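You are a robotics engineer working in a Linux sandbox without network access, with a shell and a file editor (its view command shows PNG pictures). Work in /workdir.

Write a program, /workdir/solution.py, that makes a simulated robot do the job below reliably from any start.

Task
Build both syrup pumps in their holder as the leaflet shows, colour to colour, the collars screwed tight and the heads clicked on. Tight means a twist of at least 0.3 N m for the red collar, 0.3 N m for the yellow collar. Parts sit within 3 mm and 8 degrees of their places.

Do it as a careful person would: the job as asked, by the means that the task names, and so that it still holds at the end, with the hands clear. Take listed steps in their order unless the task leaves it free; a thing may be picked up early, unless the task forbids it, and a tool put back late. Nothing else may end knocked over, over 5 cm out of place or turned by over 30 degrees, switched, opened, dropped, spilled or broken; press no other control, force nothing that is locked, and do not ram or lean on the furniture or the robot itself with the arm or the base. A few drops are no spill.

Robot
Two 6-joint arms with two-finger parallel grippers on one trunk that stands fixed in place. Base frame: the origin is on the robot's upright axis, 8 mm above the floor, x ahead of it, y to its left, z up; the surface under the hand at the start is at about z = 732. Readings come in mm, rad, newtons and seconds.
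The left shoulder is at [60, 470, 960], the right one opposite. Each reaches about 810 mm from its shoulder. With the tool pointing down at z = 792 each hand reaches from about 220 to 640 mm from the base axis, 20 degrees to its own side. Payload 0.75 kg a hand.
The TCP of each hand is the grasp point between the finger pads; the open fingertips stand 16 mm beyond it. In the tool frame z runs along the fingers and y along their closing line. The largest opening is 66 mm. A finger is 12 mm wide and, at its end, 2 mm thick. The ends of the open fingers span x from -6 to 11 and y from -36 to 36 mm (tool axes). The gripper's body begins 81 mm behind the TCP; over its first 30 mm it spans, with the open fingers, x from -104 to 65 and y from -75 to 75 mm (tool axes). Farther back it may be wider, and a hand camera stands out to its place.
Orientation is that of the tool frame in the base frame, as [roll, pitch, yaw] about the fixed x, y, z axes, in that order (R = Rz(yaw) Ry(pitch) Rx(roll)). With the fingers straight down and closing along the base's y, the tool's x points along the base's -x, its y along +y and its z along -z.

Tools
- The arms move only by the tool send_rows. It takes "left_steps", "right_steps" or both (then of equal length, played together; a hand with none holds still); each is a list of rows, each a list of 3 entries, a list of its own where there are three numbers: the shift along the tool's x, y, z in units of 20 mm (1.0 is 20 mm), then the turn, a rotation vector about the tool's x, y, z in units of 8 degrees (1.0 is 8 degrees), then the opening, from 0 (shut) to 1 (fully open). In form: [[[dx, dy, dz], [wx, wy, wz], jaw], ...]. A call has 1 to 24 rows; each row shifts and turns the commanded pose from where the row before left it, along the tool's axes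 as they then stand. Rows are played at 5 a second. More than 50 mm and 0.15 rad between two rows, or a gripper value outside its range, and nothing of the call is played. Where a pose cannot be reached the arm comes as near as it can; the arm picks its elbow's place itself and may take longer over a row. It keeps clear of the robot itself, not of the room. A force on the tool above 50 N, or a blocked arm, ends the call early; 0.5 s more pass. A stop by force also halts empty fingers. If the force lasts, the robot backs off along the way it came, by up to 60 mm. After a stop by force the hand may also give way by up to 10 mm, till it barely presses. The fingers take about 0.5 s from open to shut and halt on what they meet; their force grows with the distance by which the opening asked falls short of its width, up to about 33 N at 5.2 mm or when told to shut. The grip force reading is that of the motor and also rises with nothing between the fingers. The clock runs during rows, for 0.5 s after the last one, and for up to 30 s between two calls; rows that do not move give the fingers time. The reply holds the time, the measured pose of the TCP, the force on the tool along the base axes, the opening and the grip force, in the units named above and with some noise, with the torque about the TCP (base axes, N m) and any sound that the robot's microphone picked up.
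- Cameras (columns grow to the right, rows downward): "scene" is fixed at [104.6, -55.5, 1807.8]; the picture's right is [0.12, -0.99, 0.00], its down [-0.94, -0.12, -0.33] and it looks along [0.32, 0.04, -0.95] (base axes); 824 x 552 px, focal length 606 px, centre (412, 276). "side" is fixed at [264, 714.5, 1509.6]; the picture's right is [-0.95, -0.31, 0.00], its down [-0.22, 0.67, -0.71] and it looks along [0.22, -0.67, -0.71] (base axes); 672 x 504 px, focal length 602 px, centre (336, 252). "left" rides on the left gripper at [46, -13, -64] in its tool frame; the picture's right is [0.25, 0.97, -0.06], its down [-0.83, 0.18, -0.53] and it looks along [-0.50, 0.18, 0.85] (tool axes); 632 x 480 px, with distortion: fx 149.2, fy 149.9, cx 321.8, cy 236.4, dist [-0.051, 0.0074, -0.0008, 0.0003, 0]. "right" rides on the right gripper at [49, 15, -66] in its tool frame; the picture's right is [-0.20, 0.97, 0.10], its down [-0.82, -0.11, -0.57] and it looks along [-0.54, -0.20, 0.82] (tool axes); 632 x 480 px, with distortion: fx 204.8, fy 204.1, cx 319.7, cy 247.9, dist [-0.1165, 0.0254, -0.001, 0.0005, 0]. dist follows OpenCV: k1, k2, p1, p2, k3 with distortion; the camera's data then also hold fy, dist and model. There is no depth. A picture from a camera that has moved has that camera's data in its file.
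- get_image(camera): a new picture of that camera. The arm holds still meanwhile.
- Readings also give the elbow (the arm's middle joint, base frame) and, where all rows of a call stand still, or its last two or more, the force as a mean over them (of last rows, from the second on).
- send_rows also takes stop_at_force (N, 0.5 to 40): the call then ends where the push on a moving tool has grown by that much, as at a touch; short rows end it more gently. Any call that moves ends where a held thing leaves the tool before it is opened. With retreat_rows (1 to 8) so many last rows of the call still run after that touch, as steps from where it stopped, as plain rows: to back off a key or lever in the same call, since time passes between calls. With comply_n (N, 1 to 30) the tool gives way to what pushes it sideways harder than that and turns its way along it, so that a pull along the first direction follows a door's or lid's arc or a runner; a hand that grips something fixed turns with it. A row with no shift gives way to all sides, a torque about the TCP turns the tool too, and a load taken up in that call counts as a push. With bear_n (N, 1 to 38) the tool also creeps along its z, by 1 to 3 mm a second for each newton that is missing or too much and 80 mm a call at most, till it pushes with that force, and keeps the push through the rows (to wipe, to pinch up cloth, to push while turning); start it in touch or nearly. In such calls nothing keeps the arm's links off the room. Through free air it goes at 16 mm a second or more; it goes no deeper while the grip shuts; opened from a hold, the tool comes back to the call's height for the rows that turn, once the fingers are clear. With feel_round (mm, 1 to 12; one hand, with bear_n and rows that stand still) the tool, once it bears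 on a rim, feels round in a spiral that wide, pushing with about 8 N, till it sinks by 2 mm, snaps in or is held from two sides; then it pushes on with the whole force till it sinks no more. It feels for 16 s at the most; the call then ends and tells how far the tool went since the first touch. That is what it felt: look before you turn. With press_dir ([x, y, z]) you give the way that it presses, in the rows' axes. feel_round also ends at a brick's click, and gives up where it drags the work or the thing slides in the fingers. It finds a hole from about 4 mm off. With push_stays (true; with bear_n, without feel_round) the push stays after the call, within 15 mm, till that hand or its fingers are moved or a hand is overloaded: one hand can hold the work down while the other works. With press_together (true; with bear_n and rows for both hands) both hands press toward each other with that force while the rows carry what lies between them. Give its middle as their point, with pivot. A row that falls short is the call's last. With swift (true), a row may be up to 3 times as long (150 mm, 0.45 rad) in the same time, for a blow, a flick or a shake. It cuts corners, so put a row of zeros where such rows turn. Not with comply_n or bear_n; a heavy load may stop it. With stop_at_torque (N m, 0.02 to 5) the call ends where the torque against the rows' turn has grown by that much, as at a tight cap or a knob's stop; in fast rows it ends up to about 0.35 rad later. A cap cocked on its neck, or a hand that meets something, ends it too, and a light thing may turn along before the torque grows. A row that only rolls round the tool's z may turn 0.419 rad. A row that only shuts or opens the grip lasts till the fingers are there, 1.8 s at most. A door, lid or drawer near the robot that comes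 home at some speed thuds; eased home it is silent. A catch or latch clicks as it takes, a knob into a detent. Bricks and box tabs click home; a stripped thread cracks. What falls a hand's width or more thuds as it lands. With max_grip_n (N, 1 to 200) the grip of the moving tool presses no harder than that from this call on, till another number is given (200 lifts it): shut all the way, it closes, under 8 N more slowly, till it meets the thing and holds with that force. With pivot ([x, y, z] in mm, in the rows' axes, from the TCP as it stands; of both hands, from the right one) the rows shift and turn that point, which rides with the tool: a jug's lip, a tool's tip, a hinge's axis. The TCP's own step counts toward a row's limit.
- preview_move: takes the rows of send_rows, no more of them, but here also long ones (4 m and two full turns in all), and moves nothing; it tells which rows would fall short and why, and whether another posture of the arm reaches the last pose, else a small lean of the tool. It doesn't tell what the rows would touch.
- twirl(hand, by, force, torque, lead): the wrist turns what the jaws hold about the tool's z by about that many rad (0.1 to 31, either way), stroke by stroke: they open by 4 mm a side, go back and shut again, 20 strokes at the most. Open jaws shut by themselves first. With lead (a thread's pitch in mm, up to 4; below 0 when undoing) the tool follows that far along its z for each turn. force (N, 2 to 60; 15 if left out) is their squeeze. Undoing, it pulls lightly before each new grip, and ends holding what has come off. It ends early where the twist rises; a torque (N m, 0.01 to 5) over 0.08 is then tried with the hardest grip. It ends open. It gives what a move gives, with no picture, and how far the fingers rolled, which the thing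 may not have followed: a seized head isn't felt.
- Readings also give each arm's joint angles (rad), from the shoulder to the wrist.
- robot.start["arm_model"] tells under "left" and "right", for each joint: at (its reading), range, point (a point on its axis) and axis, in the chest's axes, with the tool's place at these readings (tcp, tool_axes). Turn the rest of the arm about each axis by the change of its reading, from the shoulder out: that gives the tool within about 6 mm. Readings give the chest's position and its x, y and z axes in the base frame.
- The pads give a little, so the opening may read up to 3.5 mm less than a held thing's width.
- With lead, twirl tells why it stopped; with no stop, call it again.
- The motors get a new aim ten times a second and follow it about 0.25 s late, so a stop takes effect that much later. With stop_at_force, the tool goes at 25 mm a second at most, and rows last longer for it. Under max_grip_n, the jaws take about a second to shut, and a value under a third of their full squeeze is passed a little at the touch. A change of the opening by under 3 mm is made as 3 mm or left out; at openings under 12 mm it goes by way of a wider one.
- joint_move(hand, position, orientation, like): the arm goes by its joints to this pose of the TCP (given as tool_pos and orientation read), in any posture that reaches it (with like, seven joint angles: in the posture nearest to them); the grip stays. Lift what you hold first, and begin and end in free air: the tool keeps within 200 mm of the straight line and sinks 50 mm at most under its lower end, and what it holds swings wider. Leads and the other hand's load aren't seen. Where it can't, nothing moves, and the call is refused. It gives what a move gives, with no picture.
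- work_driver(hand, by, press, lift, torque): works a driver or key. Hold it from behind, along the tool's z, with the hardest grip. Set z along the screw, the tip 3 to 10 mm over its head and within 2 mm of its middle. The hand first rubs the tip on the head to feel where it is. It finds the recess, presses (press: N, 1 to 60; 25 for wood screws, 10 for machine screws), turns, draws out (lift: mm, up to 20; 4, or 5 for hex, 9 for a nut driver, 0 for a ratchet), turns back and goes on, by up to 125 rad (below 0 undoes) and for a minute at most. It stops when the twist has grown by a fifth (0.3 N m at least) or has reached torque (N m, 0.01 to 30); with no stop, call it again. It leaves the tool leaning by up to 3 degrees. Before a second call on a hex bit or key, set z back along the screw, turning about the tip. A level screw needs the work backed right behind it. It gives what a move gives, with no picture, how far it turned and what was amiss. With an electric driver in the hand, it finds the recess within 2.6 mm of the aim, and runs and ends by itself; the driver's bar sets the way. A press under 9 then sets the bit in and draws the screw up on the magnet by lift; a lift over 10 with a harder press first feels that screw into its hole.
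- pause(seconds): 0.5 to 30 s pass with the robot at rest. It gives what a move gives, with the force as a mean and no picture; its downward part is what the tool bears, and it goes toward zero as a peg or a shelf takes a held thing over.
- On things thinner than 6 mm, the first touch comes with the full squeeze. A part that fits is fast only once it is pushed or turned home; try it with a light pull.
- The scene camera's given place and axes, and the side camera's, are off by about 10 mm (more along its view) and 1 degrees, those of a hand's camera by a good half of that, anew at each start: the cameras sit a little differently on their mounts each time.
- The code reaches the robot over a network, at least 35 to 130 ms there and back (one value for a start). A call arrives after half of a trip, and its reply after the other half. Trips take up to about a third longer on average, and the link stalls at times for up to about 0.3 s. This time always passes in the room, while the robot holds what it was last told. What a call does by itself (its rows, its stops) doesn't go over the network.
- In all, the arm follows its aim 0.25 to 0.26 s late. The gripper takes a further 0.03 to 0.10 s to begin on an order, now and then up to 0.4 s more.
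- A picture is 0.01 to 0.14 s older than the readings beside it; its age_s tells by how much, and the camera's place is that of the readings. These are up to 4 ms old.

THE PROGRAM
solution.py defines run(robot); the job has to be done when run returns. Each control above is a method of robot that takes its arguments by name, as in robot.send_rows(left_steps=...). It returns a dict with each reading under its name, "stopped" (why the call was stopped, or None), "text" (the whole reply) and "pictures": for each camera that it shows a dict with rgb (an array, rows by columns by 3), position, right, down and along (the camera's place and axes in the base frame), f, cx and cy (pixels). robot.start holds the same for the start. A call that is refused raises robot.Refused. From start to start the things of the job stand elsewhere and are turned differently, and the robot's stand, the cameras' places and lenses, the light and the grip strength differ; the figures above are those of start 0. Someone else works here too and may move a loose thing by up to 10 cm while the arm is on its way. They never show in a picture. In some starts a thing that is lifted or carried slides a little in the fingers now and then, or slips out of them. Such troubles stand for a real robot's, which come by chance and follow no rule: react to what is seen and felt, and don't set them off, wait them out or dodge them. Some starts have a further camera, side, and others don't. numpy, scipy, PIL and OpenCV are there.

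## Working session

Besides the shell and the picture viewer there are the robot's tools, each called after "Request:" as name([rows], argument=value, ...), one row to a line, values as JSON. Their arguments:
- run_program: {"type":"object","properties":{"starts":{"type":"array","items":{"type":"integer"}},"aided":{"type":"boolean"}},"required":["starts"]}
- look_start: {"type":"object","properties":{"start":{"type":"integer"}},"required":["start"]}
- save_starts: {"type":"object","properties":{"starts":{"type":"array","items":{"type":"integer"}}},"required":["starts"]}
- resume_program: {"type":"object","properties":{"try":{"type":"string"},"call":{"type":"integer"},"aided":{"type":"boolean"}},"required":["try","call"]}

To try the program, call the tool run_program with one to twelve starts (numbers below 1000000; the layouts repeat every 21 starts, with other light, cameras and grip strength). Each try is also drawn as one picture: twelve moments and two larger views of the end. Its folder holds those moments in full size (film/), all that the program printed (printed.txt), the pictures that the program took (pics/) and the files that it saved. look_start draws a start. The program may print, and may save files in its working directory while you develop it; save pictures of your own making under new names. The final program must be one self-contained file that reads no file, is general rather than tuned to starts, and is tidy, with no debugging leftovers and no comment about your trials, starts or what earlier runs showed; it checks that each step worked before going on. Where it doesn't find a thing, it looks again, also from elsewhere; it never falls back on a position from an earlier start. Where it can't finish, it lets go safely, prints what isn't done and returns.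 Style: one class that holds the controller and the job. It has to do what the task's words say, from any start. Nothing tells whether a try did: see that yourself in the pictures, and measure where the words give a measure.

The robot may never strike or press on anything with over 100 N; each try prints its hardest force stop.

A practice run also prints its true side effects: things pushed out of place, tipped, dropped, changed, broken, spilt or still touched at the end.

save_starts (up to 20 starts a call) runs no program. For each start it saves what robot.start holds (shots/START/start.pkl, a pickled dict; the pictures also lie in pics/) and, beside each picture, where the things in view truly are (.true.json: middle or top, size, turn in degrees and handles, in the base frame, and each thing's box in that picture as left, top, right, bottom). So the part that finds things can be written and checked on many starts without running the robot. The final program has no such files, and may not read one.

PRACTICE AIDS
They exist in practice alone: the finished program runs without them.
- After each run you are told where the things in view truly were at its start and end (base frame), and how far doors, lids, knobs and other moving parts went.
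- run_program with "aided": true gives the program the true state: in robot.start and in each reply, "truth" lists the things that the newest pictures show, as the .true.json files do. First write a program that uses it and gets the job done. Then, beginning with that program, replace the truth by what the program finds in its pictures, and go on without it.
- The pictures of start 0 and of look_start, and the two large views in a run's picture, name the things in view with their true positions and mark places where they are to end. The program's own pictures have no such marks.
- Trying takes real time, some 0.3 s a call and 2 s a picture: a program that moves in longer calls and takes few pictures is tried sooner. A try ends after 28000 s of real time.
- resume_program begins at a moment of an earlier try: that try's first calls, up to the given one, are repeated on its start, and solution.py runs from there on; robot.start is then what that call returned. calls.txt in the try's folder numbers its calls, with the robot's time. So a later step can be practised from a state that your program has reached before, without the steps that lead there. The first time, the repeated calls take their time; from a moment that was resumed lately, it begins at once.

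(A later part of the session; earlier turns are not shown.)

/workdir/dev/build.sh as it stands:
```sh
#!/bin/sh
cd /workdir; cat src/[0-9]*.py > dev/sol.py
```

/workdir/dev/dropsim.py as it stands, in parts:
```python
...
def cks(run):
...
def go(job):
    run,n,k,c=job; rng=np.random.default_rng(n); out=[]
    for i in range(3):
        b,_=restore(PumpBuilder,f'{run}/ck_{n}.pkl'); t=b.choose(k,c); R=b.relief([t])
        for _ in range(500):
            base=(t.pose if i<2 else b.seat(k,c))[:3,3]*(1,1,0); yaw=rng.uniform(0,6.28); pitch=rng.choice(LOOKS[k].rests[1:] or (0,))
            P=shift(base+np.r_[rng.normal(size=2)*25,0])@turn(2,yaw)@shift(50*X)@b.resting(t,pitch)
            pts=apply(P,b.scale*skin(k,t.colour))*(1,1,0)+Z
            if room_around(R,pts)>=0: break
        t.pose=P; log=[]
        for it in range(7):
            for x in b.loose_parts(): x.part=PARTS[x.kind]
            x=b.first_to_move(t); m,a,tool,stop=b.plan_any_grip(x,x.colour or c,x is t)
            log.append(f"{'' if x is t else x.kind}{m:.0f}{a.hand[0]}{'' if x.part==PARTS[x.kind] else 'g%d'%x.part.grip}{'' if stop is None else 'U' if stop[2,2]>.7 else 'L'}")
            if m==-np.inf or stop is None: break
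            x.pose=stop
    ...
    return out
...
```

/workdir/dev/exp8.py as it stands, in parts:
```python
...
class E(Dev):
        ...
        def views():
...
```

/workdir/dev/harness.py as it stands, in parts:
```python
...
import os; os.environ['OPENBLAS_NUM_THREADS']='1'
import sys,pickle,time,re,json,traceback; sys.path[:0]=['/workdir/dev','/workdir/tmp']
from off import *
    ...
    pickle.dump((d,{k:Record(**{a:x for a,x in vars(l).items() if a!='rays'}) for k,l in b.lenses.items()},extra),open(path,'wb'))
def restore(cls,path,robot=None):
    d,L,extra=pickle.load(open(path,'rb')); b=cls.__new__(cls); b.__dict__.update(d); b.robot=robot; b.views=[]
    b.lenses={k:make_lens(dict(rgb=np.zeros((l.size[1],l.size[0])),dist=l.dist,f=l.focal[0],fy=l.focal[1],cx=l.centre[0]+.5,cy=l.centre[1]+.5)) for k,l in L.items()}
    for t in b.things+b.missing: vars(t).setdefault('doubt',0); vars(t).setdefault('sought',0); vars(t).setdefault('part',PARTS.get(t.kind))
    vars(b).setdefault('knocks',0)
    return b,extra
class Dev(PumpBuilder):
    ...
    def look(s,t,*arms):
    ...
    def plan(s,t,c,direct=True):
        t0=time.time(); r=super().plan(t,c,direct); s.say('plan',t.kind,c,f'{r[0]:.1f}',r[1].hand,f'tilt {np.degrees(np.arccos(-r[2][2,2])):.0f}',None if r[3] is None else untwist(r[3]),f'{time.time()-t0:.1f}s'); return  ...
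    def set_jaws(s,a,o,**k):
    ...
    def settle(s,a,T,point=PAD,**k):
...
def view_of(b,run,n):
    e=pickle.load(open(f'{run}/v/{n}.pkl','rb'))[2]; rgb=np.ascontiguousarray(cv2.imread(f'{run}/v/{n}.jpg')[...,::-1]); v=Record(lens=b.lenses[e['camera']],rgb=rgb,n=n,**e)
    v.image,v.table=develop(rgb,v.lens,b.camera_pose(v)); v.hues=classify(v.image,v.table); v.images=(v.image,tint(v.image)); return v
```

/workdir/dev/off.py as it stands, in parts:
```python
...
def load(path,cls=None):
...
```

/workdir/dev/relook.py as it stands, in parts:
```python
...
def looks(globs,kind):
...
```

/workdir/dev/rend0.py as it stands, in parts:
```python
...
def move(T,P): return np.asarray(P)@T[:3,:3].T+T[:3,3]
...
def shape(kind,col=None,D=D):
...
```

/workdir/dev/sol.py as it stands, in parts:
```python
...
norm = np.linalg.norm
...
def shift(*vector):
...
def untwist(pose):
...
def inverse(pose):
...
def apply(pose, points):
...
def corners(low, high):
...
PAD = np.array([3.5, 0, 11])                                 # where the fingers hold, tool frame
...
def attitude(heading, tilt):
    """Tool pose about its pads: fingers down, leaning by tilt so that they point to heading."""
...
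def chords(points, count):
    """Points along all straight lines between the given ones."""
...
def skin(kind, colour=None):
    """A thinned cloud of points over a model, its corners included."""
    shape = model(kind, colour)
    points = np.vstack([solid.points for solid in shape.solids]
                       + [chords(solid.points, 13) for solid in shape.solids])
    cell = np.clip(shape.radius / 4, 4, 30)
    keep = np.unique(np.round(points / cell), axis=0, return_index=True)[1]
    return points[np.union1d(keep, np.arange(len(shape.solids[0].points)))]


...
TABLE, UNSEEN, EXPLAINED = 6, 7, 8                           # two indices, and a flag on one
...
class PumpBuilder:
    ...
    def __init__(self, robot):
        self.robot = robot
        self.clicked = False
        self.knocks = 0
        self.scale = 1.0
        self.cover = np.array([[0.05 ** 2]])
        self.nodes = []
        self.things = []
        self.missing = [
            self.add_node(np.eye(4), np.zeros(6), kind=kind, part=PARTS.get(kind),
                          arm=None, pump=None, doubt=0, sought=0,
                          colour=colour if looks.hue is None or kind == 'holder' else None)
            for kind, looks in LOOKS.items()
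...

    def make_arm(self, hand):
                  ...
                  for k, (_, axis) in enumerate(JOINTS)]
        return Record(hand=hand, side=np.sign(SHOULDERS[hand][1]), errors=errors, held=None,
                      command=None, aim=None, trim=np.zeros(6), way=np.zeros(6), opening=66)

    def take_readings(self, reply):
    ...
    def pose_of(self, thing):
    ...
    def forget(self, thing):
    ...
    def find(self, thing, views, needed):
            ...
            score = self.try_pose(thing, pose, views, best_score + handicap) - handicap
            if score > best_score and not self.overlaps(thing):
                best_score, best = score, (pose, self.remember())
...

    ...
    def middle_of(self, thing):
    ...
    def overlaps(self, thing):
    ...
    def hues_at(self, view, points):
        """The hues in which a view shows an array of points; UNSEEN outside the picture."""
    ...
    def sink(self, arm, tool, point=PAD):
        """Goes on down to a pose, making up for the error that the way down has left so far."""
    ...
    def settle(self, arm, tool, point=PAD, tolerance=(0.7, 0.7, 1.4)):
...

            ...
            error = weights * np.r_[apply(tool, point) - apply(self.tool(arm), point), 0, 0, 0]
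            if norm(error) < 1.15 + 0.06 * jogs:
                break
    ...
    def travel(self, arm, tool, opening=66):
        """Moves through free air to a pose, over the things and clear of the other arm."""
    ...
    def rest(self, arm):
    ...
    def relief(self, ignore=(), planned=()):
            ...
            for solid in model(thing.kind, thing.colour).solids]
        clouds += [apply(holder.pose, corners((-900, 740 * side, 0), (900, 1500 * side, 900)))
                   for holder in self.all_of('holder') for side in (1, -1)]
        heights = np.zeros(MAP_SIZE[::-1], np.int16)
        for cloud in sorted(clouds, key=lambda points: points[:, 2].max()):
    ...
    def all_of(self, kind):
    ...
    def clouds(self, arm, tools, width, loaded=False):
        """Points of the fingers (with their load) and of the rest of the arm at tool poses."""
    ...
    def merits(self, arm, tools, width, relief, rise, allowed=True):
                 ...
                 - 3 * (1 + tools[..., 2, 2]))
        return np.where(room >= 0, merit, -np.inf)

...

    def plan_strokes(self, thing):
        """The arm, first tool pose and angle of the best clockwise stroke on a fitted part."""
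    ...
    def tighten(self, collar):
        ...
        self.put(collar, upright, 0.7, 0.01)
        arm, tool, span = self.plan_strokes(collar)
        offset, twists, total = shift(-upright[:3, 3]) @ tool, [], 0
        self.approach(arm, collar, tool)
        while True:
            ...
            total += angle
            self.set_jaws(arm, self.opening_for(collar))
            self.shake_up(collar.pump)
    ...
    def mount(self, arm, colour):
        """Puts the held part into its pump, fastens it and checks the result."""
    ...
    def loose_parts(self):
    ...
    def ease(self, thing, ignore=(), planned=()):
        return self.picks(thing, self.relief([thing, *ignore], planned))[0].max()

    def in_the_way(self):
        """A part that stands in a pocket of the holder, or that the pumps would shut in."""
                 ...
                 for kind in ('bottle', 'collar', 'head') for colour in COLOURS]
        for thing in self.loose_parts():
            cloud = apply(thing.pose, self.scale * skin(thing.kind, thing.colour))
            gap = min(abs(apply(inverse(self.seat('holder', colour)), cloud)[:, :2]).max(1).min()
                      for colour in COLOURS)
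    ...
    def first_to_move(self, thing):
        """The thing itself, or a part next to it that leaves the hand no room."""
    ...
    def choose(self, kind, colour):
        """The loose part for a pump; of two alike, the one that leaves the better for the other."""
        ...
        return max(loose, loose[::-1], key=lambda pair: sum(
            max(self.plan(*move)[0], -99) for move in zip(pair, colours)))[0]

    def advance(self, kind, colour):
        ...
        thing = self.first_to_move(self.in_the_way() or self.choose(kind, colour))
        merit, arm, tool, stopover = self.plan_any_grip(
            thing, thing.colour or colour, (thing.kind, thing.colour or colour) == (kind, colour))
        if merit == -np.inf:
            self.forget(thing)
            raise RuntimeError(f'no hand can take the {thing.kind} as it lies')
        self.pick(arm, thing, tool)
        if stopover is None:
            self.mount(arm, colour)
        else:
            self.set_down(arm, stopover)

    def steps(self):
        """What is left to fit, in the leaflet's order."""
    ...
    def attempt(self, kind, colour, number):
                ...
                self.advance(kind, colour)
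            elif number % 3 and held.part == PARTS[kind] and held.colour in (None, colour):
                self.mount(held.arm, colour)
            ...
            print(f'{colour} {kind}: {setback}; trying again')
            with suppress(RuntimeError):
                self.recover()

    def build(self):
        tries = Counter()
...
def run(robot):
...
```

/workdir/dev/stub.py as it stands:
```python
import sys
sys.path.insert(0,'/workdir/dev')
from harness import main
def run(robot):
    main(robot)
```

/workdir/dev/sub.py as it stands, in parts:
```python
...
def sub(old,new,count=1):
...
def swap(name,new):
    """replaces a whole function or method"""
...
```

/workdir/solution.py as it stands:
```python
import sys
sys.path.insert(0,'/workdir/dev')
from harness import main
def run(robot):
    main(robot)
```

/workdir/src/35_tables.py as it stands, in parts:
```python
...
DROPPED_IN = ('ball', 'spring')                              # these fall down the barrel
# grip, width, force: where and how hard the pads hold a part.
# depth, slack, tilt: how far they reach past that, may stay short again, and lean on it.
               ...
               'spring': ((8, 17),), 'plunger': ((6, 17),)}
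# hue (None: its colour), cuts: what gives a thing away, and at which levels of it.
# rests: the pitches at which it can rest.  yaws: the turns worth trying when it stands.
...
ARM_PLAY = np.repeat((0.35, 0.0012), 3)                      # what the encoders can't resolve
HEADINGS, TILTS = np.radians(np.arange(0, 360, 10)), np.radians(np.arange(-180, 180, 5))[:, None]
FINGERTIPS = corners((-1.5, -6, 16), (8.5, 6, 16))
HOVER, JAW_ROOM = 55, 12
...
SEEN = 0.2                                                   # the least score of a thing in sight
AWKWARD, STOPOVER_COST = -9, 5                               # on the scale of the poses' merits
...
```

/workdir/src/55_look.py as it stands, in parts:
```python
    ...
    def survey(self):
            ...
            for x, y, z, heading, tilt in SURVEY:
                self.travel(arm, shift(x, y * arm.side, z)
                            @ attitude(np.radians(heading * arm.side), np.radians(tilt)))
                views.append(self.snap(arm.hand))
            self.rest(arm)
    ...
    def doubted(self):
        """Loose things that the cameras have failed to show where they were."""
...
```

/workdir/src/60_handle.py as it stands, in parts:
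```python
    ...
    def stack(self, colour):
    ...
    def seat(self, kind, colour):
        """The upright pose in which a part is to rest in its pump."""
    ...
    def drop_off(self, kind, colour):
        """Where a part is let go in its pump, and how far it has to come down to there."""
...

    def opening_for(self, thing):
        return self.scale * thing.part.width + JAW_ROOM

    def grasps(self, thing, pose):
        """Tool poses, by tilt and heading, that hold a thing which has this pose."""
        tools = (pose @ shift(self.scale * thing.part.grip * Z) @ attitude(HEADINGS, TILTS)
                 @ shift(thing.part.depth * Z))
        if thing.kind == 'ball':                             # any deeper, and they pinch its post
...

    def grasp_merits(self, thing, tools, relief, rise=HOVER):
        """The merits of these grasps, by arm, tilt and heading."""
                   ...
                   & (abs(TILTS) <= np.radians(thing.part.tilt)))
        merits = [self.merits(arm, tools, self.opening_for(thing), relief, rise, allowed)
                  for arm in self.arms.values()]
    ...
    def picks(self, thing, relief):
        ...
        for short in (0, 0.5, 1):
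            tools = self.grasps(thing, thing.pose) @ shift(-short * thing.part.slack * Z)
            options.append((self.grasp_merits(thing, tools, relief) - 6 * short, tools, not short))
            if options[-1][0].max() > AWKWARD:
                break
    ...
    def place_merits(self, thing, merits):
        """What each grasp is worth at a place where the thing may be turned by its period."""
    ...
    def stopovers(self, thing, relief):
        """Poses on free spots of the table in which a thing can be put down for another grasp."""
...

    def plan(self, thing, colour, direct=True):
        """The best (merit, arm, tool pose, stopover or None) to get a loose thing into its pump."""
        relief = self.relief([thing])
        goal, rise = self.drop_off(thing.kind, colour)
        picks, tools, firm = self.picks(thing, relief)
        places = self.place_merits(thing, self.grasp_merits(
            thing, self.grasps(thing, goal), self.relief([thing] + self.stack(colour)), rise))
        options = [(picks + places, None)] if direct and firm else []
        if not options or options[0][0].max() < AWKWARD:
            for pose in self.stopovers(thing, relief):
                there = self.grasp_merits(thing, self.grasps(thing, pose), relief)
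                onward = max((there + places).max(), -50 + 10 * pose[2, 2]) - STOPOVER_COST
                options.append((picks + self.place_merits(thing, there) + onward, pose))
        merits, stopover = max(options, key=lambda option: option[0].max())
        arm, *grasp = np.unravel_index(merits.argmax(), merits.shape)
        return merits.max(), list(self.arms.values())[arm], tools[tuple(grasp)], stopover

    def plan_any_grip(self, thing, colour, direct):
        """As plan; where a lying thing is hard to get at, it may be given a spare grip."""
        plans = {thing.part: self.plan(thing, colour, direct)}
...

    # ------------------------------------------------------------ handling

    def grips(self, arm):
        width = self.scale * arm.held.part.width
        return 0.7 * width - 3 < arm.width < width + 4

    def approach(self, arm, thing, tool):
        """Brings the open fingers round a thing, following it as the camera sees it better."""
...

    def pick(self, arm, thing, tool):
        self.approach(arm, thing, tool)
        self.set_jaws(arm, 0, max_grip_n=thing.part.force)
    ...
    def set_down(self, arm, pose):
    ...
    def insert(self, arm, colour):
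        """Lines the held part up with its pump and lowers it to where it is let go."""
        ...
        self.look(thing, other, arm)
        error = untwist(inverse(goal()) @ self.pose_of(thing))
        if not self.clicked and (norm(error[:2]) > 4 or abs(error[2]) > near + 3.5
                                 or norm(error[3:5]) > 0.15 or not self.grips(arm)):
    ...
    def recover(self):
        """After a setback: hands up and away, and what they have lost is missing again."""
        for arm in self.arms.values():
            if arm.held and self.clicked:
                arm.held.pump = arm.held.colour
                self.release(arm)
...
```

View /workdir/tmp/a.png

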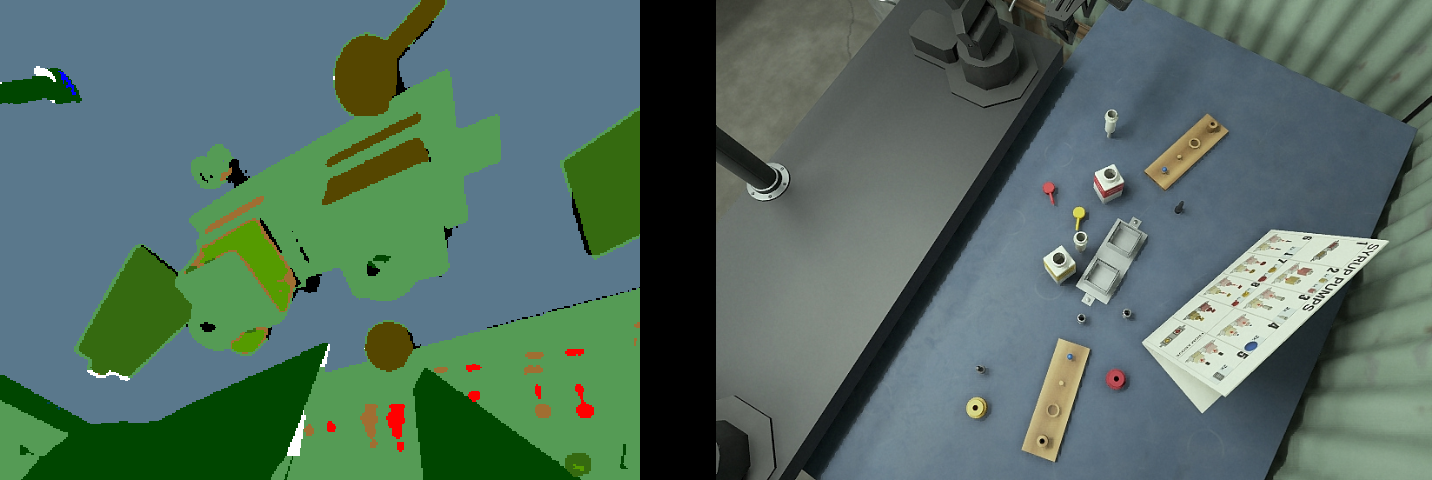

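```bash
cd /workdir && export OPENBLAS_NUM_THREADS=1; cp -r src tmp/src_031; python - <<'E'
import sys,re,glob; sys.path.insert(0,'/workdir/dev')
from sub import sub, swap
t=open('src/35_tables.py').read()
a=t.index('# grip, width, force'); b=t.index('# hue (None')
t=t[:a]+'''# force: how hard a part is held.  period: the turn after which it is the same again.
# on, seat: what it rests on, and how high up.  lead: the level on it that must hit the opening.
# drop: how far above its seat it is let go, or pressed from.
Part = namedtuple('Part', 'force period on seat lead drop')
PARTS = {'bottle': Part(200, 90, 'holder', 4, 0, 0),
         'barrel': Part(200, 10, 'bottle', 7.8, 33, 11),
         'ball': Part(7, 10, 'barrel', 35.4, 0, 65.5),
         'spring': Part(8, 10, 'barrel', 49.8, 0, 39),
         'plunger': Part(20, 10, 'barrel', 80, 0, 0),
         'collar': Part(200, 10, 'bottle', 82.2, 25, 5.8),
         'head': Part(200, 360, 'plunger', 42.3, 0, 5.8)}
HEADINGS, TILTS = np.radians(np.arange(0, 360, 10)), np.radians(np.arange(-180, 180, 5))[:, None]
ON_FACES = np.where(abs(np.sin(2 * HEADINGS)) < 0.1, 0, np.inf)
OFF_SPOUT = np.where(abs(np.sin(HEADINGS)) < 0.9, 4 * np.sin(HEADINGS) ** 6, np.inf)
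# level, width: where the pads hold a part.  depth: how far they reach past that point.
# slope: how steep their closing line may be.  tilts: how the fingers may lean on the part.
# cost: by heading.  A part is mounted by its first grip; the others only serve to fetch it.
Grip = namedtuple('Grip', 'level width depth slope tilts cost')
GRIPS = {'bottle': (Grip(88, 32, 0, 0.1, (0, 60), 0), Grip(40, 50, 0, 0.1, (45, 135), 3 + ON_FACES),
                    Grip(15, 50, 0, 0.1, (45, 180), 4 + ON_FACES)),
         'barrel': (Grip(87.2, 31, 3, 0.55, (0, 180), 0), Grip(50, 24, 0, 0.55, (45, 135), 3),
                    Grip(10, 8, 0, 0.4, (45, 180), 5)),
         'ball': (Grip(6, 12, 0, 0.1, (0, 180), 0),),
         'spring': (Grip(22, 17, 0, 0.4, (0, 100), 0), Grip(29, 17, 0, 0.4, (0, 45), 3),
                    Grip(8, 17, 0, 0.4, (80, 180), 1)),
         'plunger': (Grip(37, 10, 0, 0.4, (0, 135), 0), Grip(50, 7, 0, 0.4, (0, 135), 3),
                     Grip(6, 17, 0, 0.4, (45, 180), 2)),
         'collar': (Grip(10, 41, 0, 0.55, (0, 180), 0), Grip(16, 41, 0, 0.55, (0, 45), 2),
                    Grip(27, 31, 0, 0.55, (0, 100), 4)),
         'head': (Grip(15, 28, 0, 0.2, (0, 180), OFF_SPOUT),
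                  Grip(20, 28, 0, 0.2, (0, 45), 3 + OFF_SPOUT))}
'''+t[b:].replace("HEADINGS, TILTS = np.radians(np.arange(0, 360, 10)), np.radians(np.arange(-180, 180, 5))[:, None]\n","")
open('src/35_tables.py','w').write(t)
for f in ('src/60_handle.py','src/55_look.py'):
    t=open(f).read(); t=re.sub(r'thing\.part\.(period|force|lead)',r'PARTS[thing.kind].\1',t); open(f,'w').write(t)
sub('''kind=kind, part=PARTS.get(kind),
                          arm=None, pump=None, doubt=0, sought=0,
                          colour=colour if looks.hue is None or kind == 'holder' else None)''','''kind=kind,
                          colour=colour if looks.hue is None or kind == 'holder' else None,
                          arm=None, pump=None, doubt=0, sought=0)''')
sub('''errors=errors, held=None,
                      command=None, aim=None, trim=np.zeros(6), way=np.zeros(6), opening=66)''','''errors=errors,
                      command=None, aim=None, trim=np.zeros(6), way=np.zeros(6),
                      held=None, grip=None, opening=66)''')
sub("        self.knocks = 0\n","        self.knocks = 0\n        self.mishaps = []                                    # the tool poses at setbacks\n")
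swap('opening_for','''    def opening_for(self, grip):
        return min(self.scale * grip.width + JAW_ROOM, 66)
''')
sub('''    def grasps(self, thing, pose):''','''    def grasps(self, thing, grip, pose):''')
sub('''self.scale * thing.part.grip * Z) @ attitude(HEADINGS, TILTS)
                 @ shift(thing.part.depth * Z))''','''self.scale * grip.level * Z) @ attitude(HEADINGS, TILTS)
                 @ shift(grip.depth * Z))''')
swap('grasp_merits','''    def grasp_merits(self, thing, grip, pose, relief, rise=HOVER):
        """The merits of those grasps, by arm, tilt and heading."""
        tools, tilts = self.grasps(thing, grip, pose), np.degrees(abs(TILTS)).round()
        slope = abs(tools[..., 2, 1])
        allowed = (slope < grip.slope) & (tilts == tilts.clip(*grip.tilts)) & (grip.cost < np.inf)
        return np.array([self.merits(arm, tools, self.opening_for(grip), relief, rise, allowed)
                         for arm in self.arms.values()]) - grip.cost - 25 * slope ** 2
''')
swap('picks','''    def picks(self, thing, pose, relief):
        return [self.grasp_merits(thing, grip, pose, relief) for grip in GRIPS[thing.kind]]
''')
swap('plan','''    def plan(self, thing, colour, direct=True):
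        """The best move to get a loose thing into its pump, or to a stopover on the way there."""
        relief, grips = self.relief([thing]), GRIPS[thing.kind]
        goal, rise = self.drop_off(thing.kind, colour)
        picks = self.picks(thing, thing.pose, relief)
        places = self.place_merits(thing, self.grasp_merits(
            thing, grips[0], goal, self.relief([thing] + self.stack(colour)), rise))
        options = [(picks[0] + places, grips[0], None)] if direct else []
        if not options or options[0][0].max() < AWKWARD:
            for pose in self.stopovers(thing, relief):
                again = self.picks(thing, pose, relief)
                onward = max((again[0] + places).max(), -50 + 10 * pose[2, 2]) - STOPOVER_COST
                options += [(here + self.place_merits(thing, there) + onward, grip, pose)
                            for grip, here, there in zip(grips, picks, again)]
        merits, grip, stopover = max(options, key=lambda option: option[0].max())
        arm, *grasp = np.unravel_index(merits.argmax(), merits.shape)
        return Record(merit=merits.max(), arm=list(self.arms.values())[arm], grip=grip,
                      tool=self.grasps(thing, grip, thing.pose)[tuple(grasp)], stopover=stopover)
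''')
t=open('src/60_handle.py').read(); a=t.index('    def plan_any_grip'); b=t.index('    # ------------------------------------------------------------ handling'); t=t[:a]+t[b:]
t=t.replace('self.opening_for(thing)','self.opening_for(arm.grip)').replace('arm.held.part.width','arm.grip.width'); open('src/60_handle.py','w').write(t)
swap('approach','''    def approach(self, arm, thing, grip, tool):
        """Brings the open fingers round a thing, following it as the camera sees it better."""
        arm.grip, spot = grip, self.scale * grip.level * Z
        offset = shift(-apply(thing.pose, spot)) @ tool

        def above(rise):
            return shift(apply(thing.pose, spot) + rise * Z) @ offset

        self.rest(self.other(arm))
        self.travel(arm, above(HOVER), self.opening_for(grip))
        for rise in (24, 8, 0):
            if rise and self.look(thing, arm) < SEEN:
                self.forget(thing)
                raise RuntimeError(f'the {thing.kind} is not where it was seen')
            if not thing.pump and any(norm((one.pose - tool)[:2, 3]) < 220
                                      for one in self.doubted()):
                raise RuntimeError(f'a thing near the {thing.kind} has been moved')
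            self.sink(arm, above(rise))
        self.settle(arm, above(0), tolerance=(1.1, 1.1, 1.1))
        if norm(apply(self.tool(arm), PAD) - apply(above(0), PAD)) > 4.5:
            raise RuntimeError(f'the fingers do not get round the {thing.kind}')
''')
sub('''    def pick(self, arm, thing, tool):
        self.approach(arm, thing, tool)''','''    def pick(self, arm, thing, grip, tool):
        self.approach(arm, thing, grip, tool)''')
sub('''        error = untwist(inverse(goal()) @ self.pose_of(thing))
        if not self.clicked and (norm(error[:2]) > 4 or abs(error[2]) > near + 3.5''','''        error = untwist(inverse(goal()) @ self.pose_of(thing))
        if not self.clicked and (norm(error[:2]) > 4 or error[2] > near + 3.5''')
sub('''        """After a setback: hands up and away, and what they have lost is missing again."""
        for arm in self.arms.values():
''','''        """After a setback: hands up and away, and what they have lost is missing again."""
        for arm in self.arms.values():
            self.mishaps.append(self.tool(arm))
''')
sub('''        return np.where(room >= 0, merit, -np.inf)''','''        for mishap in self.mishaps:
            merit -= 3 * np.exp(-np.square((tools - mishap) / (0.7, 0.7, 0.7, 60)).sum((-2, -1)))
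        return np.where(room >= 0, merit, -np.inf)''')
sub('''            if norm(error) < 1.15 + 0.06 * jogs:''','''            if norm(error) < 1.15 + 0.06 * jogs or arm.force[2] > 12:''')
sub('''        clouds += [apply(holder.pose, corners((-900, 740 * side, 0), (900, 1500 * side, 900)))
                   for holder in self.all_of('holder') for side in (1, -1)]
''','''        for holder, side in itertools.product(self.all_of('holder'), (1, -1)):
            wall = side * max(740, 710 - side * holder.pose[1, 3])   # past the table and the robot
            clouds.append(apply(holder.pose, corners((-900, wall, 0), (900, 2 * wall, 900))))
''')
# job
sub('''        tools = self.grasps(thing, thing.pose)
        merits = self.grasp_merits(thing, tools, self.relief(self.stack(thing.pump)))
''','''        tools = self.grasps(thing, grip, thing.pose)
        merits = self.grasp_merits(thing, grip, thing.pose, self.relief(self.stack(thing.pump)))
''')
sub("def plan_strokes(self, thing):","def plan_strokes(self, thing, grip):")
sub("        arm, tool, span = self.plan_strokes(collar)\n","        grip = GRIPS['collar'][0]\n        arm, tool, span = self.plan_strokes(collar, grip)\n")
sub("self.approach(arm, collar, tool)","self.approach(arm, collar, grip, tool)")
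sub("self.opening_for(collar)","self.opening_for(grip)")
sub("        return self.picks(thing, self.relief([thing, *ignore], planned))[0].max()","        return np.max(self.picks(thing, thing.pose, self.relief([thing, *ignore], planned)))")
sub("max(self.plan(*move)[0], -99)","max(self.plan(*move).merit, -99)")
sub('''        for thing in self.loose_parts():
            thing.part = PARTS[thing.kind]
''','')
sub('''        merit, arm, tool, stopover = self.plan_any_grip(
            thing, thing.colour or colour, (thing.kind, thing.colour or colour) == (kind, colour))
        if merit == -np.inf:''','''        move = self.plan(thing, thing.colour or colour,
                         thing.kind == kind and thing.colour in (None, colour))
        if move.merit == -np.inf:''')
sub('''        self.pick(arm, thing, tool)
        if stopover is None:
            self.mount(arm, colour)
        else:
            self.set_down(arm, stopover)''','''        self.pick(move.arm, thing, move.grip, move.tool)
        if move.stopover is None:
            self.mount(move.arm, colour)
        else:
            self.set_down(move.arm, move.stopover)''')
sub("held.part == PARTS[kind]","held.arm.grip is GRIPS[kind][0]")
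# skin, finds, survey
sub('''                       + [chords(solid.points, 13) for solid in shape.solids])
    cell = np.clip(shape.radius / 4, 4, 30)
''','''                       + [chords(solid.points, 25) for solid in shape.solids])
    cell = 3 if kind == 'finger' else np.clip(shape.radius / 4, 4, 30)
''')
sub("and not self.overlaps(thing):","and self.stands_out(thing, views):")
swap('overlaps','''    def stands_out(self, thing, views):
        """A find must not lie in another part, nor only where known things explain the views."""
        middle = self.middle_of(thing)
        spots = (apply(thing.pose, self.scale * skin(thing.kind, thing.colour)) + middle) / 2
        return (max(np.mean(self.hues_at(view, spots[None]) < TABLE) for view in views) > 0.45
                and all(norm(middle - self.middle_of(other)) > 11
                        for other in self.things if other is not thing and other.kind in PARTS))
''')
sub('''                self.travel(arm, shift(x, y * arm.side, z)
                            @ attitude(np.radians(heading * arm.side), np.radians(tilt)))
''','''                with suppress(RuntimeError):
                    self.travel(arm, shift(x, y * arm.side, z)
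                                @ attitude(np.radians(heading * arm.side), np.radians(tilt)))
''')
t=open('dev/harness.py').read().replace("; vars(t).setdefault('part',PARTS.get(t.kind))","").replace("vars(b).setdefault('knocks',0)","vars(b).setdefault('knocks',0); vars(b).setdefault('mishaps',[])")
t=t.replace("f'{r[0]:.1f}',r[1].hand,f'tilt {np.degrees(np.arccos(-r[2][2,2])):.0f}',None if r[3] is None else untwist(r[3])","f'{r.merit:.1f}',r.arm.hand,f'tilt {np.degrees(np.arccos(-r.tool[2,2])):.0f} g{r.grip.level}',None if r.stopover is None else untwist(r.stopover)"); open('dev/harness.py','w').write(t)
t=open('dev/dropsim.py').read().replace("            for x in b.loose_parts(): x.part=PARTS[x.kind]\n","").replace("m,a,tool,stop=b.plan_any_grip(x,x.colour or c,x is t)","r=b.plan(x,x.colour or c,x is t); m,a,stop=r.merit,r.arm,r.stopover").replace("'' if x.part==PARTS[x.kind] else 'g%d'%x.part.grip","'' if r.grip is GRIPS[x.kind][0] else 'g%d'%r.grip.level"); open('dev/dropsim.py','w').write(t)
E
sh dev/build.sh; grep -n "\.part\b" src/*; cat > dev/plansim.py <<'E'
"""offline: plays the planner through whole layouts"""
import sys; sys.path.insert(0,'/workdir/dev')
from dropsim import *
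def go(run):
    t0=time.time(); b,_=restore(PumpBuilder,f'{run}/ck_{cks(run)[0][0]}.pkl'); log=[]
    for it in range(24):
        if not b.steps(): break
        k,c=b.steps()[0]; x=b.first_to_move(b.in_the_way() or b.choose(k,c)); r=b.plan(x,x.colour or c,x.kind==k and x.colour in(None,c))
        if r.merit<-7 or r.stopover is not None: log.append(f"{k[:3]}:{x.kind}{r.merit:.0f}{r.arm.hand[0]}t{np.degrees(np.arccos(-r.tool[2,2])):.0f}{'' if r.grip is GRIPS[x.kind][0] else 'g%d'%r.grip.level}{'' if r.stopover is None else 'U' if r.stopover[2,2]>.7 else 'L'}")
        if r.stopover is None or r.merit==-np.inf: x.pose=b.seat(x.kind,x.colour or c); x.pump=x.colour or c
        else: x.pose=r.stopover
    return f'L{int(run.split("start")[1])%21} {time.time()-t0:.0f}s '+' '.join(log)
if __name__=='__main__':
    R={int(r.split('start')[1])%21:r for r in sorted(glob.glob('/workdir/runs/0[2-9]*')) if r[14:17]>='026' and os.path.exists(r+'/log.txt') and cks(r) and cks(r)[0][1:]==('bottle','red')}
    with Pool(2) as p:
        for r in p.imap(go,[R[k] for k in sorted(R)]): print(r)
E
python dev/plansim.py
```

```text
L2 29s bot:head-9rt25Umultiprocessing.pool.RemoteTraceback: 
"""
Traceback (most recent call last):
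  File "/workdir/dev/plansim.py", line 5, in go
    t0=time.time(); b,_=restore(PumpBuilder,f'{run}/ck_{cks(run)[0][0]}.pkl'); log=[]
                        ~~~~~~~^^^^^^^^^^^^^^^^^^^^^^^^^^^^^^^^^^^^^^^^^^^^^^
  File "/workdir/dev/harness.py", line 25, in restore
    d,L,extra=pickle.load(open(path,'rb')); b=cls.__new__(cls); b.__dict__.update(d); b.robot=robot; b.views=[]
              ~~~~~~~~~~~^^^^^^^^^^^^^^^^^
TypeError: Part.__new__() takes 7 positional arguments but 13 were given
"""

The above exception was the direct cause of the following exception:

Traceback (most recent call last):
  File "/workdir/dev/plansim.py", line 16, in <module>
    for r in p.imap(go,[R[k] for k in sorted(R)]): print(r)
             ~~~~~~^^^^^^^^^^^^^^^^^^^^^^^^^^^^^^
TypeError: Part.__new__() takes 7 positional arguments but 13 were given
```

```bash
cd /workdir && export OPENBLAS_NUM_THREADS=1; python - <<'E'
t=open('dev/harness.py').read()
t=t.replace("def restore(","class Lax(pickle.Unpickler):\n    def find_class(s,m,n): return type('Old',(),{'__new__':lambda c,*a:0}) if n=='Part' else super().find_class(m,n)\ndef load(p): return Lax(open(p,'rb')).load()\ndef restore(",1).replace("pickle.load(open(path,'rb'))","load(path)").replace("pickle.load(open(f'{run}/v/{n}.pkl','rb'))","load(f'{run}/v/{n}.pkl')")
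open('dev/harness.py','w').write(t)
t=open('dev/resurvey.py').read().replace("pickle.load(open(f'{run}/v/{n}.pkl','rb'))","load(f'{run}/v/{n}.pkl')"); open('dev/resurvey.py','w').write(t)
E
sed -i 's/held.arm.grip is GRIPS/held.arm.grip == GRIPS/' src/70_job.py; sed -i 's/held.arm.grip == GRIPS\[kind\]\[0\]/held.arm.grip is GRIPS[kind][0]/' src/70_job.py
timeout 560 python dev/plansim.py
```

```text
L2 29s bot:head-9rt25U
L4 22s 
L5 23s 
L6 32s hea:head-15lt40U
L7 29s bot:plunger-7lt10U
L9 30s bot:plunger-7lt5U
L10 25s 
L12 23s 
L13 29s bot:barrel-7rt10U
L14 30s bot:spring-16lt16g8L
L15 31s bot:head-14lt35U spr:spring-10rt10L
L16 33s bot:barrel-7rt20U bot:spring-10lt35U
L17 33s bot:head-15rt35U
L18 32s bot:collar-20rt40g27U hea:head-11lt35 hea:head-10lt25U
```

```bash
cd /workdir && export OPENBLAS_NUM_THREADS=1; timeout 570 python dev/resurvey.py '028*' '030*start2?' '030*start3[01]' '031*start3[3789]' '026*start[038]' 2>&1 | cut -c1-200
```

```text
028_start23 L2 36s mean 0.78 W447 2s WRONG ball0.75[ 594. -235.][-100.  365.   -1.]
028_start27 L6 35s mean 0.74 W421 2s WRONG spring0.47[483. -96.][-9.  1. -0.]
028_start28 L7 36s mean 0.70 W449 2s
028_start34 L13 38s mean 0.78 W425 2s
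028_start35 L14 34s mean 0.79 W387 2s WRONG spring0.81[572. 111.][-16. -39.  -6.] WRONG spring0.60[562.  72.][-7.  0.  1.]
028_start36 L15 46s mean 0.79 W419 2s WRONG spring0.56[ 490. -136.][-3. -5. -0.]
030_start25 L4 34s mean 0.78 W441 2s
030_start26 L5 42s mean 0.70 W449 2s
030_start30 L9 32s mean 0.74 W421 3s
030_start31 L10 36s mean 0.77 W419 2s WRONG ball0.77[599. 286.][ -42. -450.   -1.]
031_start33 L12 34s mean 0.78 W435 2s
031_start37 L16 35s mean 0.78 W443 2s WRONG head0.91[396. -32.][ -6. -21.  -0.]
031_start38 L17 35s mean 0.75 W451 2s
031_start39 L18 42s mean 0.69 W429 2s head0.37
026_start0 L0 41s mean 0.73 W435 2s
026_start3 L3 36s mean 0.82 W439 2s WRONG ball0.80[586. 149.][  16. -313.   -1.]
026_start8 L8 37s mean 0.75 W387 2s
```

```bash
cd /workdir && sh dev/build.sh; cp dev/stub.py solution.py
```

```text
(no output)
```

Request:
run_program(starts=[39,32,40,41,21,29], aided=true)

```text
start 39: the program ran to its end; ended at 1249 s after 836 calls; force stops 0; side effects: none; picture: runs/032_start39/film.png
truly, at the start (base frame, mm): strawberry bottle middle [308.0, 445.0, 785.0], turned 122.0 degrees; pump barrel middle [272.0, 198.0, 787.0], turned -174.0 degrees; valve ball middle [565.0, 238.0, 762.0], turned -65.0 degrees; pump spring middle [622.0, 294.0, 751.0], turned 83.0 degrees; pump plunger middle [416.0, 305.0, 763.0], turned 79.0 degrees; mango bottle middle [709.0, -188.0, 785.0], turned -92.0 degrees; pump barrel middle [488.0, -322.0, 787.0], turned -164.0 degrees; valve ball middle [549.0, -148.0, 762.0], turned -71.0 degrees; pump spring middle [478.0, -18.0, 751.0], turned 4.0 degrees; pump plunger middle [404.0, -96.0, 763.0], turned 74.0 degrees; red collar middle [606.0, -16.0, 750.0], turned 31.0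 degrees; red pump head middle [465.0, 101.0, 747.0], turned -159.0 degrees; yellow collar middle [613.0, -82.0, 750.0], turned -175.0 degrees; yellow pump head middle [256.0, 261.0, 747.0], turned -1.0 degrees; drying rack middle [527.0, 319.0, 754.0], turned -65.0 degrees; drying rack middle [579.0, -233.0, 754.0], turned -71.0 degrees
truly, at the end (base frame, mm): strawberry bottle middle [528.0, 87.0, 789.0], turned 95.0 degrees; pump barrel middle [529.0, 86.0, 800.0], turned 162.0 degrees; pump spring middle [529.0, 86.0, 817.0], turned 57.0 degrees; pump plunger middle [529.0, 87.0, 860.0], turned 29.0 degrees; mango bottle middle [538.0, -18.0, 789.0], turned -84.0 degrees; pump barrel middle [537.0, -18.0, 800.0], turned -18.0 degrees; valve ball middle [537.0, -18.0, 791.0], turned -26.0 degrees; pump spring middle [537.0, -19.0, 817.0], turned -30.0 degrees; pump plunger middle [538.0, -18.0, 860.0], turned 59.0 degrees; red collar middle [528.0, 87.0, 841.0], turned -105.0 degrees; red pump head middle [515.0, 85.0, 888.0], turned -83.0 degrees; yellow collar middle [538.0, -18.0, 841.0], turned 62.0 degrees; yellow pump head middle [524.0, -20.0, 888.0], turned -85.0 degrees; drying rack middle [527.0, 319.0, 754.0], turned -65.0 degrees

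start 32: the program ran to its end; ended at 1155 s after 809 calls; force stops 0; side effects: none; picture: runs/032_start32/film.png
truly, at the start (base frame, mm): strawberry bottle middle [423.0, 358.0, 782.0], turned -36.0 degrees; pump barrel middle [362.0, 490.0, 784.0], turned 44.0 degrees; valve ball middle [519.0, 459.0, 761.0], turned -108.0 degrees; pump spring middle [588.0, 119.0, 751.0], turned -109.0 degrees; pump plunger middle [588.0, 390.0, 762.0], turned 169.0 degrees; mango bottle middle [417.0, 140.0, 782.0], turned -115.0 degrees; pump barrel middle [436.0, 200.0, 784.0], turned 82.0 degrees; valve ball middle [524.0, -15.0, 761.0], turned -80.0 degrees; pump spring middle [508.0, 65.0, 751.0], turned 149.0 degrees; pump plunger middle [374.0, -122.0, 762.0], turned 38.0 degrees; red collar middle [626.0, -11.0, 750.0], turned -133.0 degrees; red pump head middle [312.0, 287.0, 747.0], turned 44.0 degrees; yellow collar middle [406.0, -188.0, 750.0], turned 132.0 degrees; yellow pump head middle [398.0, 262.0, 747.0], turned 20.0 degrees; drying rack middle [537.0, -98.0, 753.0], turned -80.0 degrees
truly, at the end (base frame, mm): strawberry bottle middle [512.0, 263.0, 786.0], turned -4.0 degrees; pump barrel middle [505.0, 165.0, 796.0], turned 6.0 degrees; valve ball middle [512.0, 263.0, 788.0], turned 139.0 degrees; pump spring middle [513.0, 262.0, 812.0], turned 12.0 degrees; pump plunger middle [512.0, 263.0, 852.0], turned 151.0 degrees; mango bottle middle [505.0, 165.0, 786.0], turned -95.0 degrees; pump barrel middle [512.0, 263.0, 796.0], turned 85.0 degrees; valve ball middle [505.0, 165.0, 788.0], turned -52.0 degrees; pump spring middle [504.0, 165.0, 812.0], turned 112.0 degrees; pump plunger middle [505.0, 165.0,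 852.0], turned 74.0 degrees; red collar middle [512.0, 263.0, 834.0], turned -35.0 degrees; red pump head middle [499.0, 264.0, 878.0], turned -93.0 degrees; yellow collar middle [505.0, 165.0, 834.0], turned 143.0 degrees; yellow pump head middle [492.0, 166.0, 878.0], turned -94.0 degrees; drying rack middle [546.0, 538.0, 753.0], turned -108.0 degrees

start 40: the program ran to its end; ended at 1069 s after 735 calls; force stops 0; side effects: none; picture: runs/032_start40/film.png
truly, at the start (base frame, mm): strawberry bottle middle [349.0, 328.0, 789.0], turned -74.0 degrees; pump barrel middle [452.0, 131.0, 791.0], turned -60.0 degrees; valve ball middle [532.0, 187.0, 767.0], turned -89.0 degrees; pump spring middle [353.0, -14.0, 756.0], turned -104.0 degrees; pump plunger middle [399.0, 146.0, 768.0], turned -147.0 degrees; mango bottle middle [648.0, -179.0, 789.0], turned -126.0 degrees; pump barrel middle [649.0, -261.0, 791.0], turned 163.0 degrees; valve ball middle [527.0, -258.0, 767.0], turned -94.0 degrees; pump spring middle [395.0, -135.0, 756.0], turned -120.0 degrees; pump plunger middle [561.0, -154.0, 768.0], turned 109.0 degrees; red collar middle [631.0, 166.0, 755.0], turned 67.0 degrees; red pump head middle [651.0, 43.0, 752.0], turned 99.0 degrees; yellow collar middle [392.0, -253.0, 755.0], turned 53.0 degrees; yellow pump head middle [628.0, -74.0, 752.0], turned -14.0 degrees; drying rack middle [531.0, 274.0, 759.0], turned -89.0 degrees; drying rack middle [521.0, -345.0, 759.0], turned -94.0 degrees
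truly, at the end (base frame, mm): strawberry bottle middle [491.0, 0.0, 793.0], turned 2.0 degrees; pump barrel middle [491.0, 0.0, 803.0], turned -22.0 degrees; pump spring middle [490.0, 1.0, 820.0], turned -57.0 degrees; pump plunger middle [491.0, 0.0, 862.0], turned -88.0 degrees; mango bottle middle [494.0, -101.0, 793.0], turned -88.0 degrees; pump barrel middle [494.0, -101.0, 803.0], turned -171.0 degrees; valve ball middle [494.0, -101.0, 795.0], turned -84.0 degrees; pump spring middle [494.0, -101.0, 820.0], turned -126.0 degrees; pump plunger middle [494.0, -101.0, 862.0], turned 60.0 degrees; red collar middle [491.0, 0.0, 843.0], turned 90.0 degrees; red pump head middle [477.0, -1.0, 889.0], turned -88.0 degrees; yellow collar middle [494.0, -101.0, 843.0], turned 100.0 degrees; yellow pump head middle [481.0, -102.0, 889.0], turned -88.0 degrees; drying rack middle [521.0, -345.0, 759.0], turned -94.0 degrees; drying rack middle [531.0, 274.0, 759.0], turned -89.0 degrees

start 41: the program ran to its end; ended at 295 s after 140 calls; force stops 0; side effects: none; picture: runs/032_start41/film.png
truly, at the start (base frame, mm): strawberry bottle middle [659.0, 156.0, 787.0], turned -94.0 degrees; pump barrel middle [394.0, 301.0, 789.0], turned -44.0 degrees; valve ball middle [483.0, 216.0, 763.0], turned -93.0 degrees; pump spring middle [567.0, 419.0, 752.0], turned -40.0 degrees; pump plunger middle [752.0, 316.0, 764.0], turned 121.0 degrees; mango bottle middle [503.0, -400.0, 787.0], turned -171.0 degrees; pump barrel middle [633.0, -470.0, 789.0], turned 75.0 degrees; valve ball middle [620.0, -159.0, 763.0], turned -91.0 degrees; pump spring middle [523.0, -231.0, 752.0], turned -15.0 degrees; pump plunger middle [446.0, -291.0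, 764.0], turned -106.0 degrees; red collar middle [598.0, 286.0, 751.0], turned -36.0 degrees; red pump head middle [345.0, -51.0, 748.0], turned -114.0 degrees; yellow collar middle [412.0, 120.0, 751.0], turned -114.0 degrees; yellow pump head middle [415.0, -58.0, 748.0], turned -131.0 degrees; drying rack middle [618.0, -250.0, 755.0], turned -91.0 degrees; drying rack middle [487.0, 308.0, 755.0], turned -93.0 degrees
truly, at the end (base frame, mm): strawberry bottle middle [547.0, 68.0, 791.0], turned -87.0 degrees; pump barrel middle [394.0, 301.0, 789.0], turned -44.0 degrees; valve ball middle [483.0, 216.0, 763.0], turned -93.0 degrees; pump spring middle [567.0, 419.0, 752.0], turned -40.0 degrees; pump plunger middle [752.0, 316.0, 764.0], turned 121.0 degrees; mango bottle middle [322.0, 57.0, 787.0], turned -140.0 degrees; pump barrel middle [633.0, -470.0, 789.0], turned 75.0 degrees; valve ball middle [620.0, -159.0, 763.0], turned -91.0 degrees; pump spring middle [523.0, -231.0, 752.0], turned -15.0 degrees; pump plunger middle [446.0, -291.0, 764.0], turned -106.0 degrees; red collar middle [598.0, 286.0, 751.0], turned -36.0 degrees; red pump head middle [345.0, -51.0, 748.0], turned -114.0 degrees; yellow collar middle [412.0, 120.0, 751.0], turned -114.0 degrees; yellow pump head middle [415.0, -58.0, 748.0], turned -131.0 degrees; drying rack middle [487.0, 308.0, 755.0], turned -93.0 degrees

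start 21: the program ran to its end; ended at 1353 s after 887 calls; force stops 0; side effects: none; picture: runs/032_start21/film.png
truly, at the start (base frame, mm): strawberry bottle middle [446.0, 54.0, 782.0], turned 113.0 degrees; pump barrel middle [659.0, 68.0, 784.0], turned 47.0 degrees; valve ball middle [486.0, 160.0, 759.0], turned -78.0 degrees; pump spring middle [620.0, 426.0, 748.0], turned 113.0 degrees; pump plunger middle [516.0, 41.0, 764.0], turned 22.0 degrees; mango bottle middle [405.0, -358.0, 782.0], turned -138.0 degrees; pump barrel middle [462.0, -70.0, 784.0], turned -32.0 degrees; valve ball middle [596.0, -268.0, 759.0], turned -88.0 degrees; pump spring middle [619.0, -150.0, 748.0], turned 10.0 degrees; pump plunger middle [395.0, -467.0, 760.0], turned 13.0 degrees; red collar middle [639.0, -48.0, 747.0], turned -132.0 degrees; red pump head middle [347.0, -28.0, 744.0], turned 29.0 degrees; yellow collar middle [405.0, -144.0, 747.0], turned -14.0 degrees; yellow pump head middle [594.0, 312.0, 744.0], turned 87.0 degrees; drying rack middle [467.0, 247.0, 750.0], turned -78.0 degrees; drying rack middle [600.0, -357.0, 750.0], turned -88.0 degrees
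truly, at the end (base frame, mm): strawberry bottle middle [522.0, 25.0, 786.0], turned 84.0 degrees; pump barrel middle [522.0, 26.0, 796.0], turned -8.0 degrees; valve ball middle [522.0, 26.0, 788.0], turned -35.0 degrees; pump spring middle [522.0, 26.0, 813.0], turned 101.0 degrees; pump plunger middle [522.0, 25.0, 856.0], turned 51.0 degrees; mango bottle middle [511.0, -79.0, 786.0], turned -97.0 degrees; pump barrel middle [511.0, -79.0, 796.0], turned -43.0 degrees; pump spring middle [511.0, -79.0, 813.0], turned 5.0 degrees; pump plunger middle [511.0, -79.0, 856.0], turned -20.0 degrees; red collar middle [522.0, 25.0, 837.0], turned -108.0 degrees; red pump head middle [508.0, 27.0, 884.0], turned -97.0 degrees; yellow collar middle [511.0, -79.0, 837.0], turned -40.0 degrees; yellow pump head middle [497.0, -78.0, 884.0], turned -96.0 degrees; drying rack middle [466.0, 248.0, 750.0], turned -78.0 degrees

start 29: the program ran to its end; ended at 1225 s after 873 calls; force stops 0; side effects: none; picture: runs/032_start29/film.png
truly, at the start (base frame, mm): strawberry bottle middle [377.0, 185.0, 791.0], turned -7.0 degrees; pump barrel middle [297.0, 293.0, 793.0], turned -108.0 degrees; valve ball middle [563.0, 215.0, 770.0], turned -69.0 degrees; pump spring middle [632.0, 371.0, 760.0], turned -2.0 degrees; pump plunger middle [624.0, 155.0, 770.0], turned 174.0 degrees; mango bottle middle [630.0, -176.0, 801.0], turned 55.0 degrees; pump barrel middle [542.0, -428.0, 793.0], turned 79.0 degrees; valve ball middle [602.0, -106.0, 770.0], turned -45.0 degrees; pump spring middle [637.0, -14.0, 760.0], turned 143.0 degrees; pump plunger middle [499.0, -232.0, 770.0], turned 2.0 degrees; red collar middle [493.0, 473.0, 759.0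], turned 84.0 degrees; red pump head middle [331.0, -363.0, 756.0], turned 178.0 degrees; yellow collar middle [454.0, -125.0, 759.0], turned -130.0 degrees; yellow pump head middle [771.0, 396.0, 756.0], turned 4.0 degrees; drying rack middle [661.0, -164.0, 762.0], turned -45.0 degrees
truly, at the end (base frame, mm): strawberry bottle middle [538.0, 92.0, 795.0], turned 3.0 degrees; pump barrel middle [538.0, 93.0, 805.0], turned -144.0 degrees; pump spring middle [538.0, 92.0, 820.0], turned -26.0 degrees; pump plunger middle [538.0, 92.0, 860.0], turned 172.0 degrees; mango bottle middle [544.0, -6.0, 795.0], turned 93.0 degrees; pump barrel middle [544.0, -6.0, 805.0], turned 146.0 degrees; valve ball middle [544.0, -6.0, 797.0], turned 13.0 degrees; pump spring middle [544.0, -6.0, 820.0], turned 110.0 degrees; pump plunger middle [544.0, -6.0, 860.0], turned 109.0 degrees; red collar middle [538.0, 92.0, 842.0], turned -179.0 degrees; red pump head middle [525.0, 91.0, 886.0], turned -85.0 degrees; yellow collar middle [544.0, -6.0, 842.0], turned 151.0 degrees; yellow pump head middle [531.0, -7.0, 886.0], turned -87.0 degrees
```

```bash
cd /workdir; python dev/summ.py 032 14 | grep -v "spring MISSING" | cut -c1-190
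```

```text
===== 032_start21 [884 1341s] END cpu 166 MB 422
-- [89 205s] bottle red 3
   [94 221s] look1 0.00 [0.0, 0.0, 0.0] plunger at [500.6 37.9 3.5] ax [ 0.1 -0. ] ERR [15.4 3.1 2.6] moved 0.1 0.0
   [94 221s] red bottle: the plunger is not where it was seen; trying again
-- [95 224s] bottle red 4
   [95 224s] !! look_for plunger [501. 38. 3.]
-- [237 453s] barrel yellow 1
   [263 492s] look2 0.24 [0.24, 0.26, 0.26] barrel at [496.4 -81.2 23.4] ax [-0.7 -0.6] ERR [15.2 3.7 0.7] moved 1.0 0.8
-- [839 1288s] head yellow 2
   [884 1341s] Both pumps are built.
===== 032_start29 [869 1210s] END cpu 127 MB 424
-- [823 1150s] head yellow 2
   [869 1210s] Both pumps are built.
===== 032_start32 [805 1140s] END cpu 113 MB 422
-- [756 1081s] head yellow 1
   [805 1140s] Both pumps are built.
===== 032_start39 [832 1233s] END cpu 142 MB 428
   [39 88s] find 0.35 head at [249.4 270. 0.1] ax [ 0. -0.] yaw 89 ERR [6.8 4.6 2.3] tyaw -1.0
-- [96 202s] bottle yellow 1
   [121 240s] yellow bottle: the bottle did not go in; trying again
-- [787 1177s] head yellow 2
   [832 1233s] Both pumps are built.
===== 032_start40 [732 1057s] END cpu 128 MB 423
-- [252 404s] spring yellow 1
   [263 425s] look1 0.27 [0.27, 0.28, 0.32] spring at [ 385. -139.9 24.6] ax [0.6 1.2] ERR [9.8 3.6 0.8] moved 0.3 1.3
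-- [497 728s] collar yellow 1
   [613 895s] look1 0.27 [0.27, 0.24, 0.27] collar at [ 485.1 -107.7 89.8] ax [-0.2 -0.8] ERR [10. 6.9 0.1] moved 0.4 0.3
-- [657 959s] head red 2
   [667 978s] look1 0.26 [0.26, 0.31, 0.28] head at [358.5 161. 24.8] ax [ 0.4 -0.4] yaw 81 ERR [7.4 3.1 1.4] tyaw -9.0 moved 1.2 0.3
-- [693 1006s] head yellow 1
   [732 1057s] Both pumps are built.
===== 032_start41 [137 256s] END cpu 93 MB 422
-- [69 152s] bottle yellow 1
   [99 194s] yellow bottle: the bottle did not go in; trying again
-- [101 199s] bottle yellow 2
   [116 213s] yellow bottle: the bottle did not go in; trying again
-- [133 242s] bottle yellow 4
   [133 242s] yellow bottle: the right arm finds no free way; trying again
-- [135 249s] bottle yellow 5
   [135 249s] yellow bottle: the right arm finds no free way; trying again
-- [137 256s] bottle yellow 6
   [137 256s] yellow bottle: the right arm finds no free way; trying again
-- [137 256s] bottle yellow 7
   ... 13
-- [137 256s] bottle yellow 14
   [137 256s] yellow bottle: the right arm finds no free way; trying again
   [137 256s] Stopped: too many setbacks. Not done: yellow bottle, red barrel, yellow barrel, red ball, yellow ball, red spring, yellow spring, red plunger, yellow plunger, red collar, yello
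```

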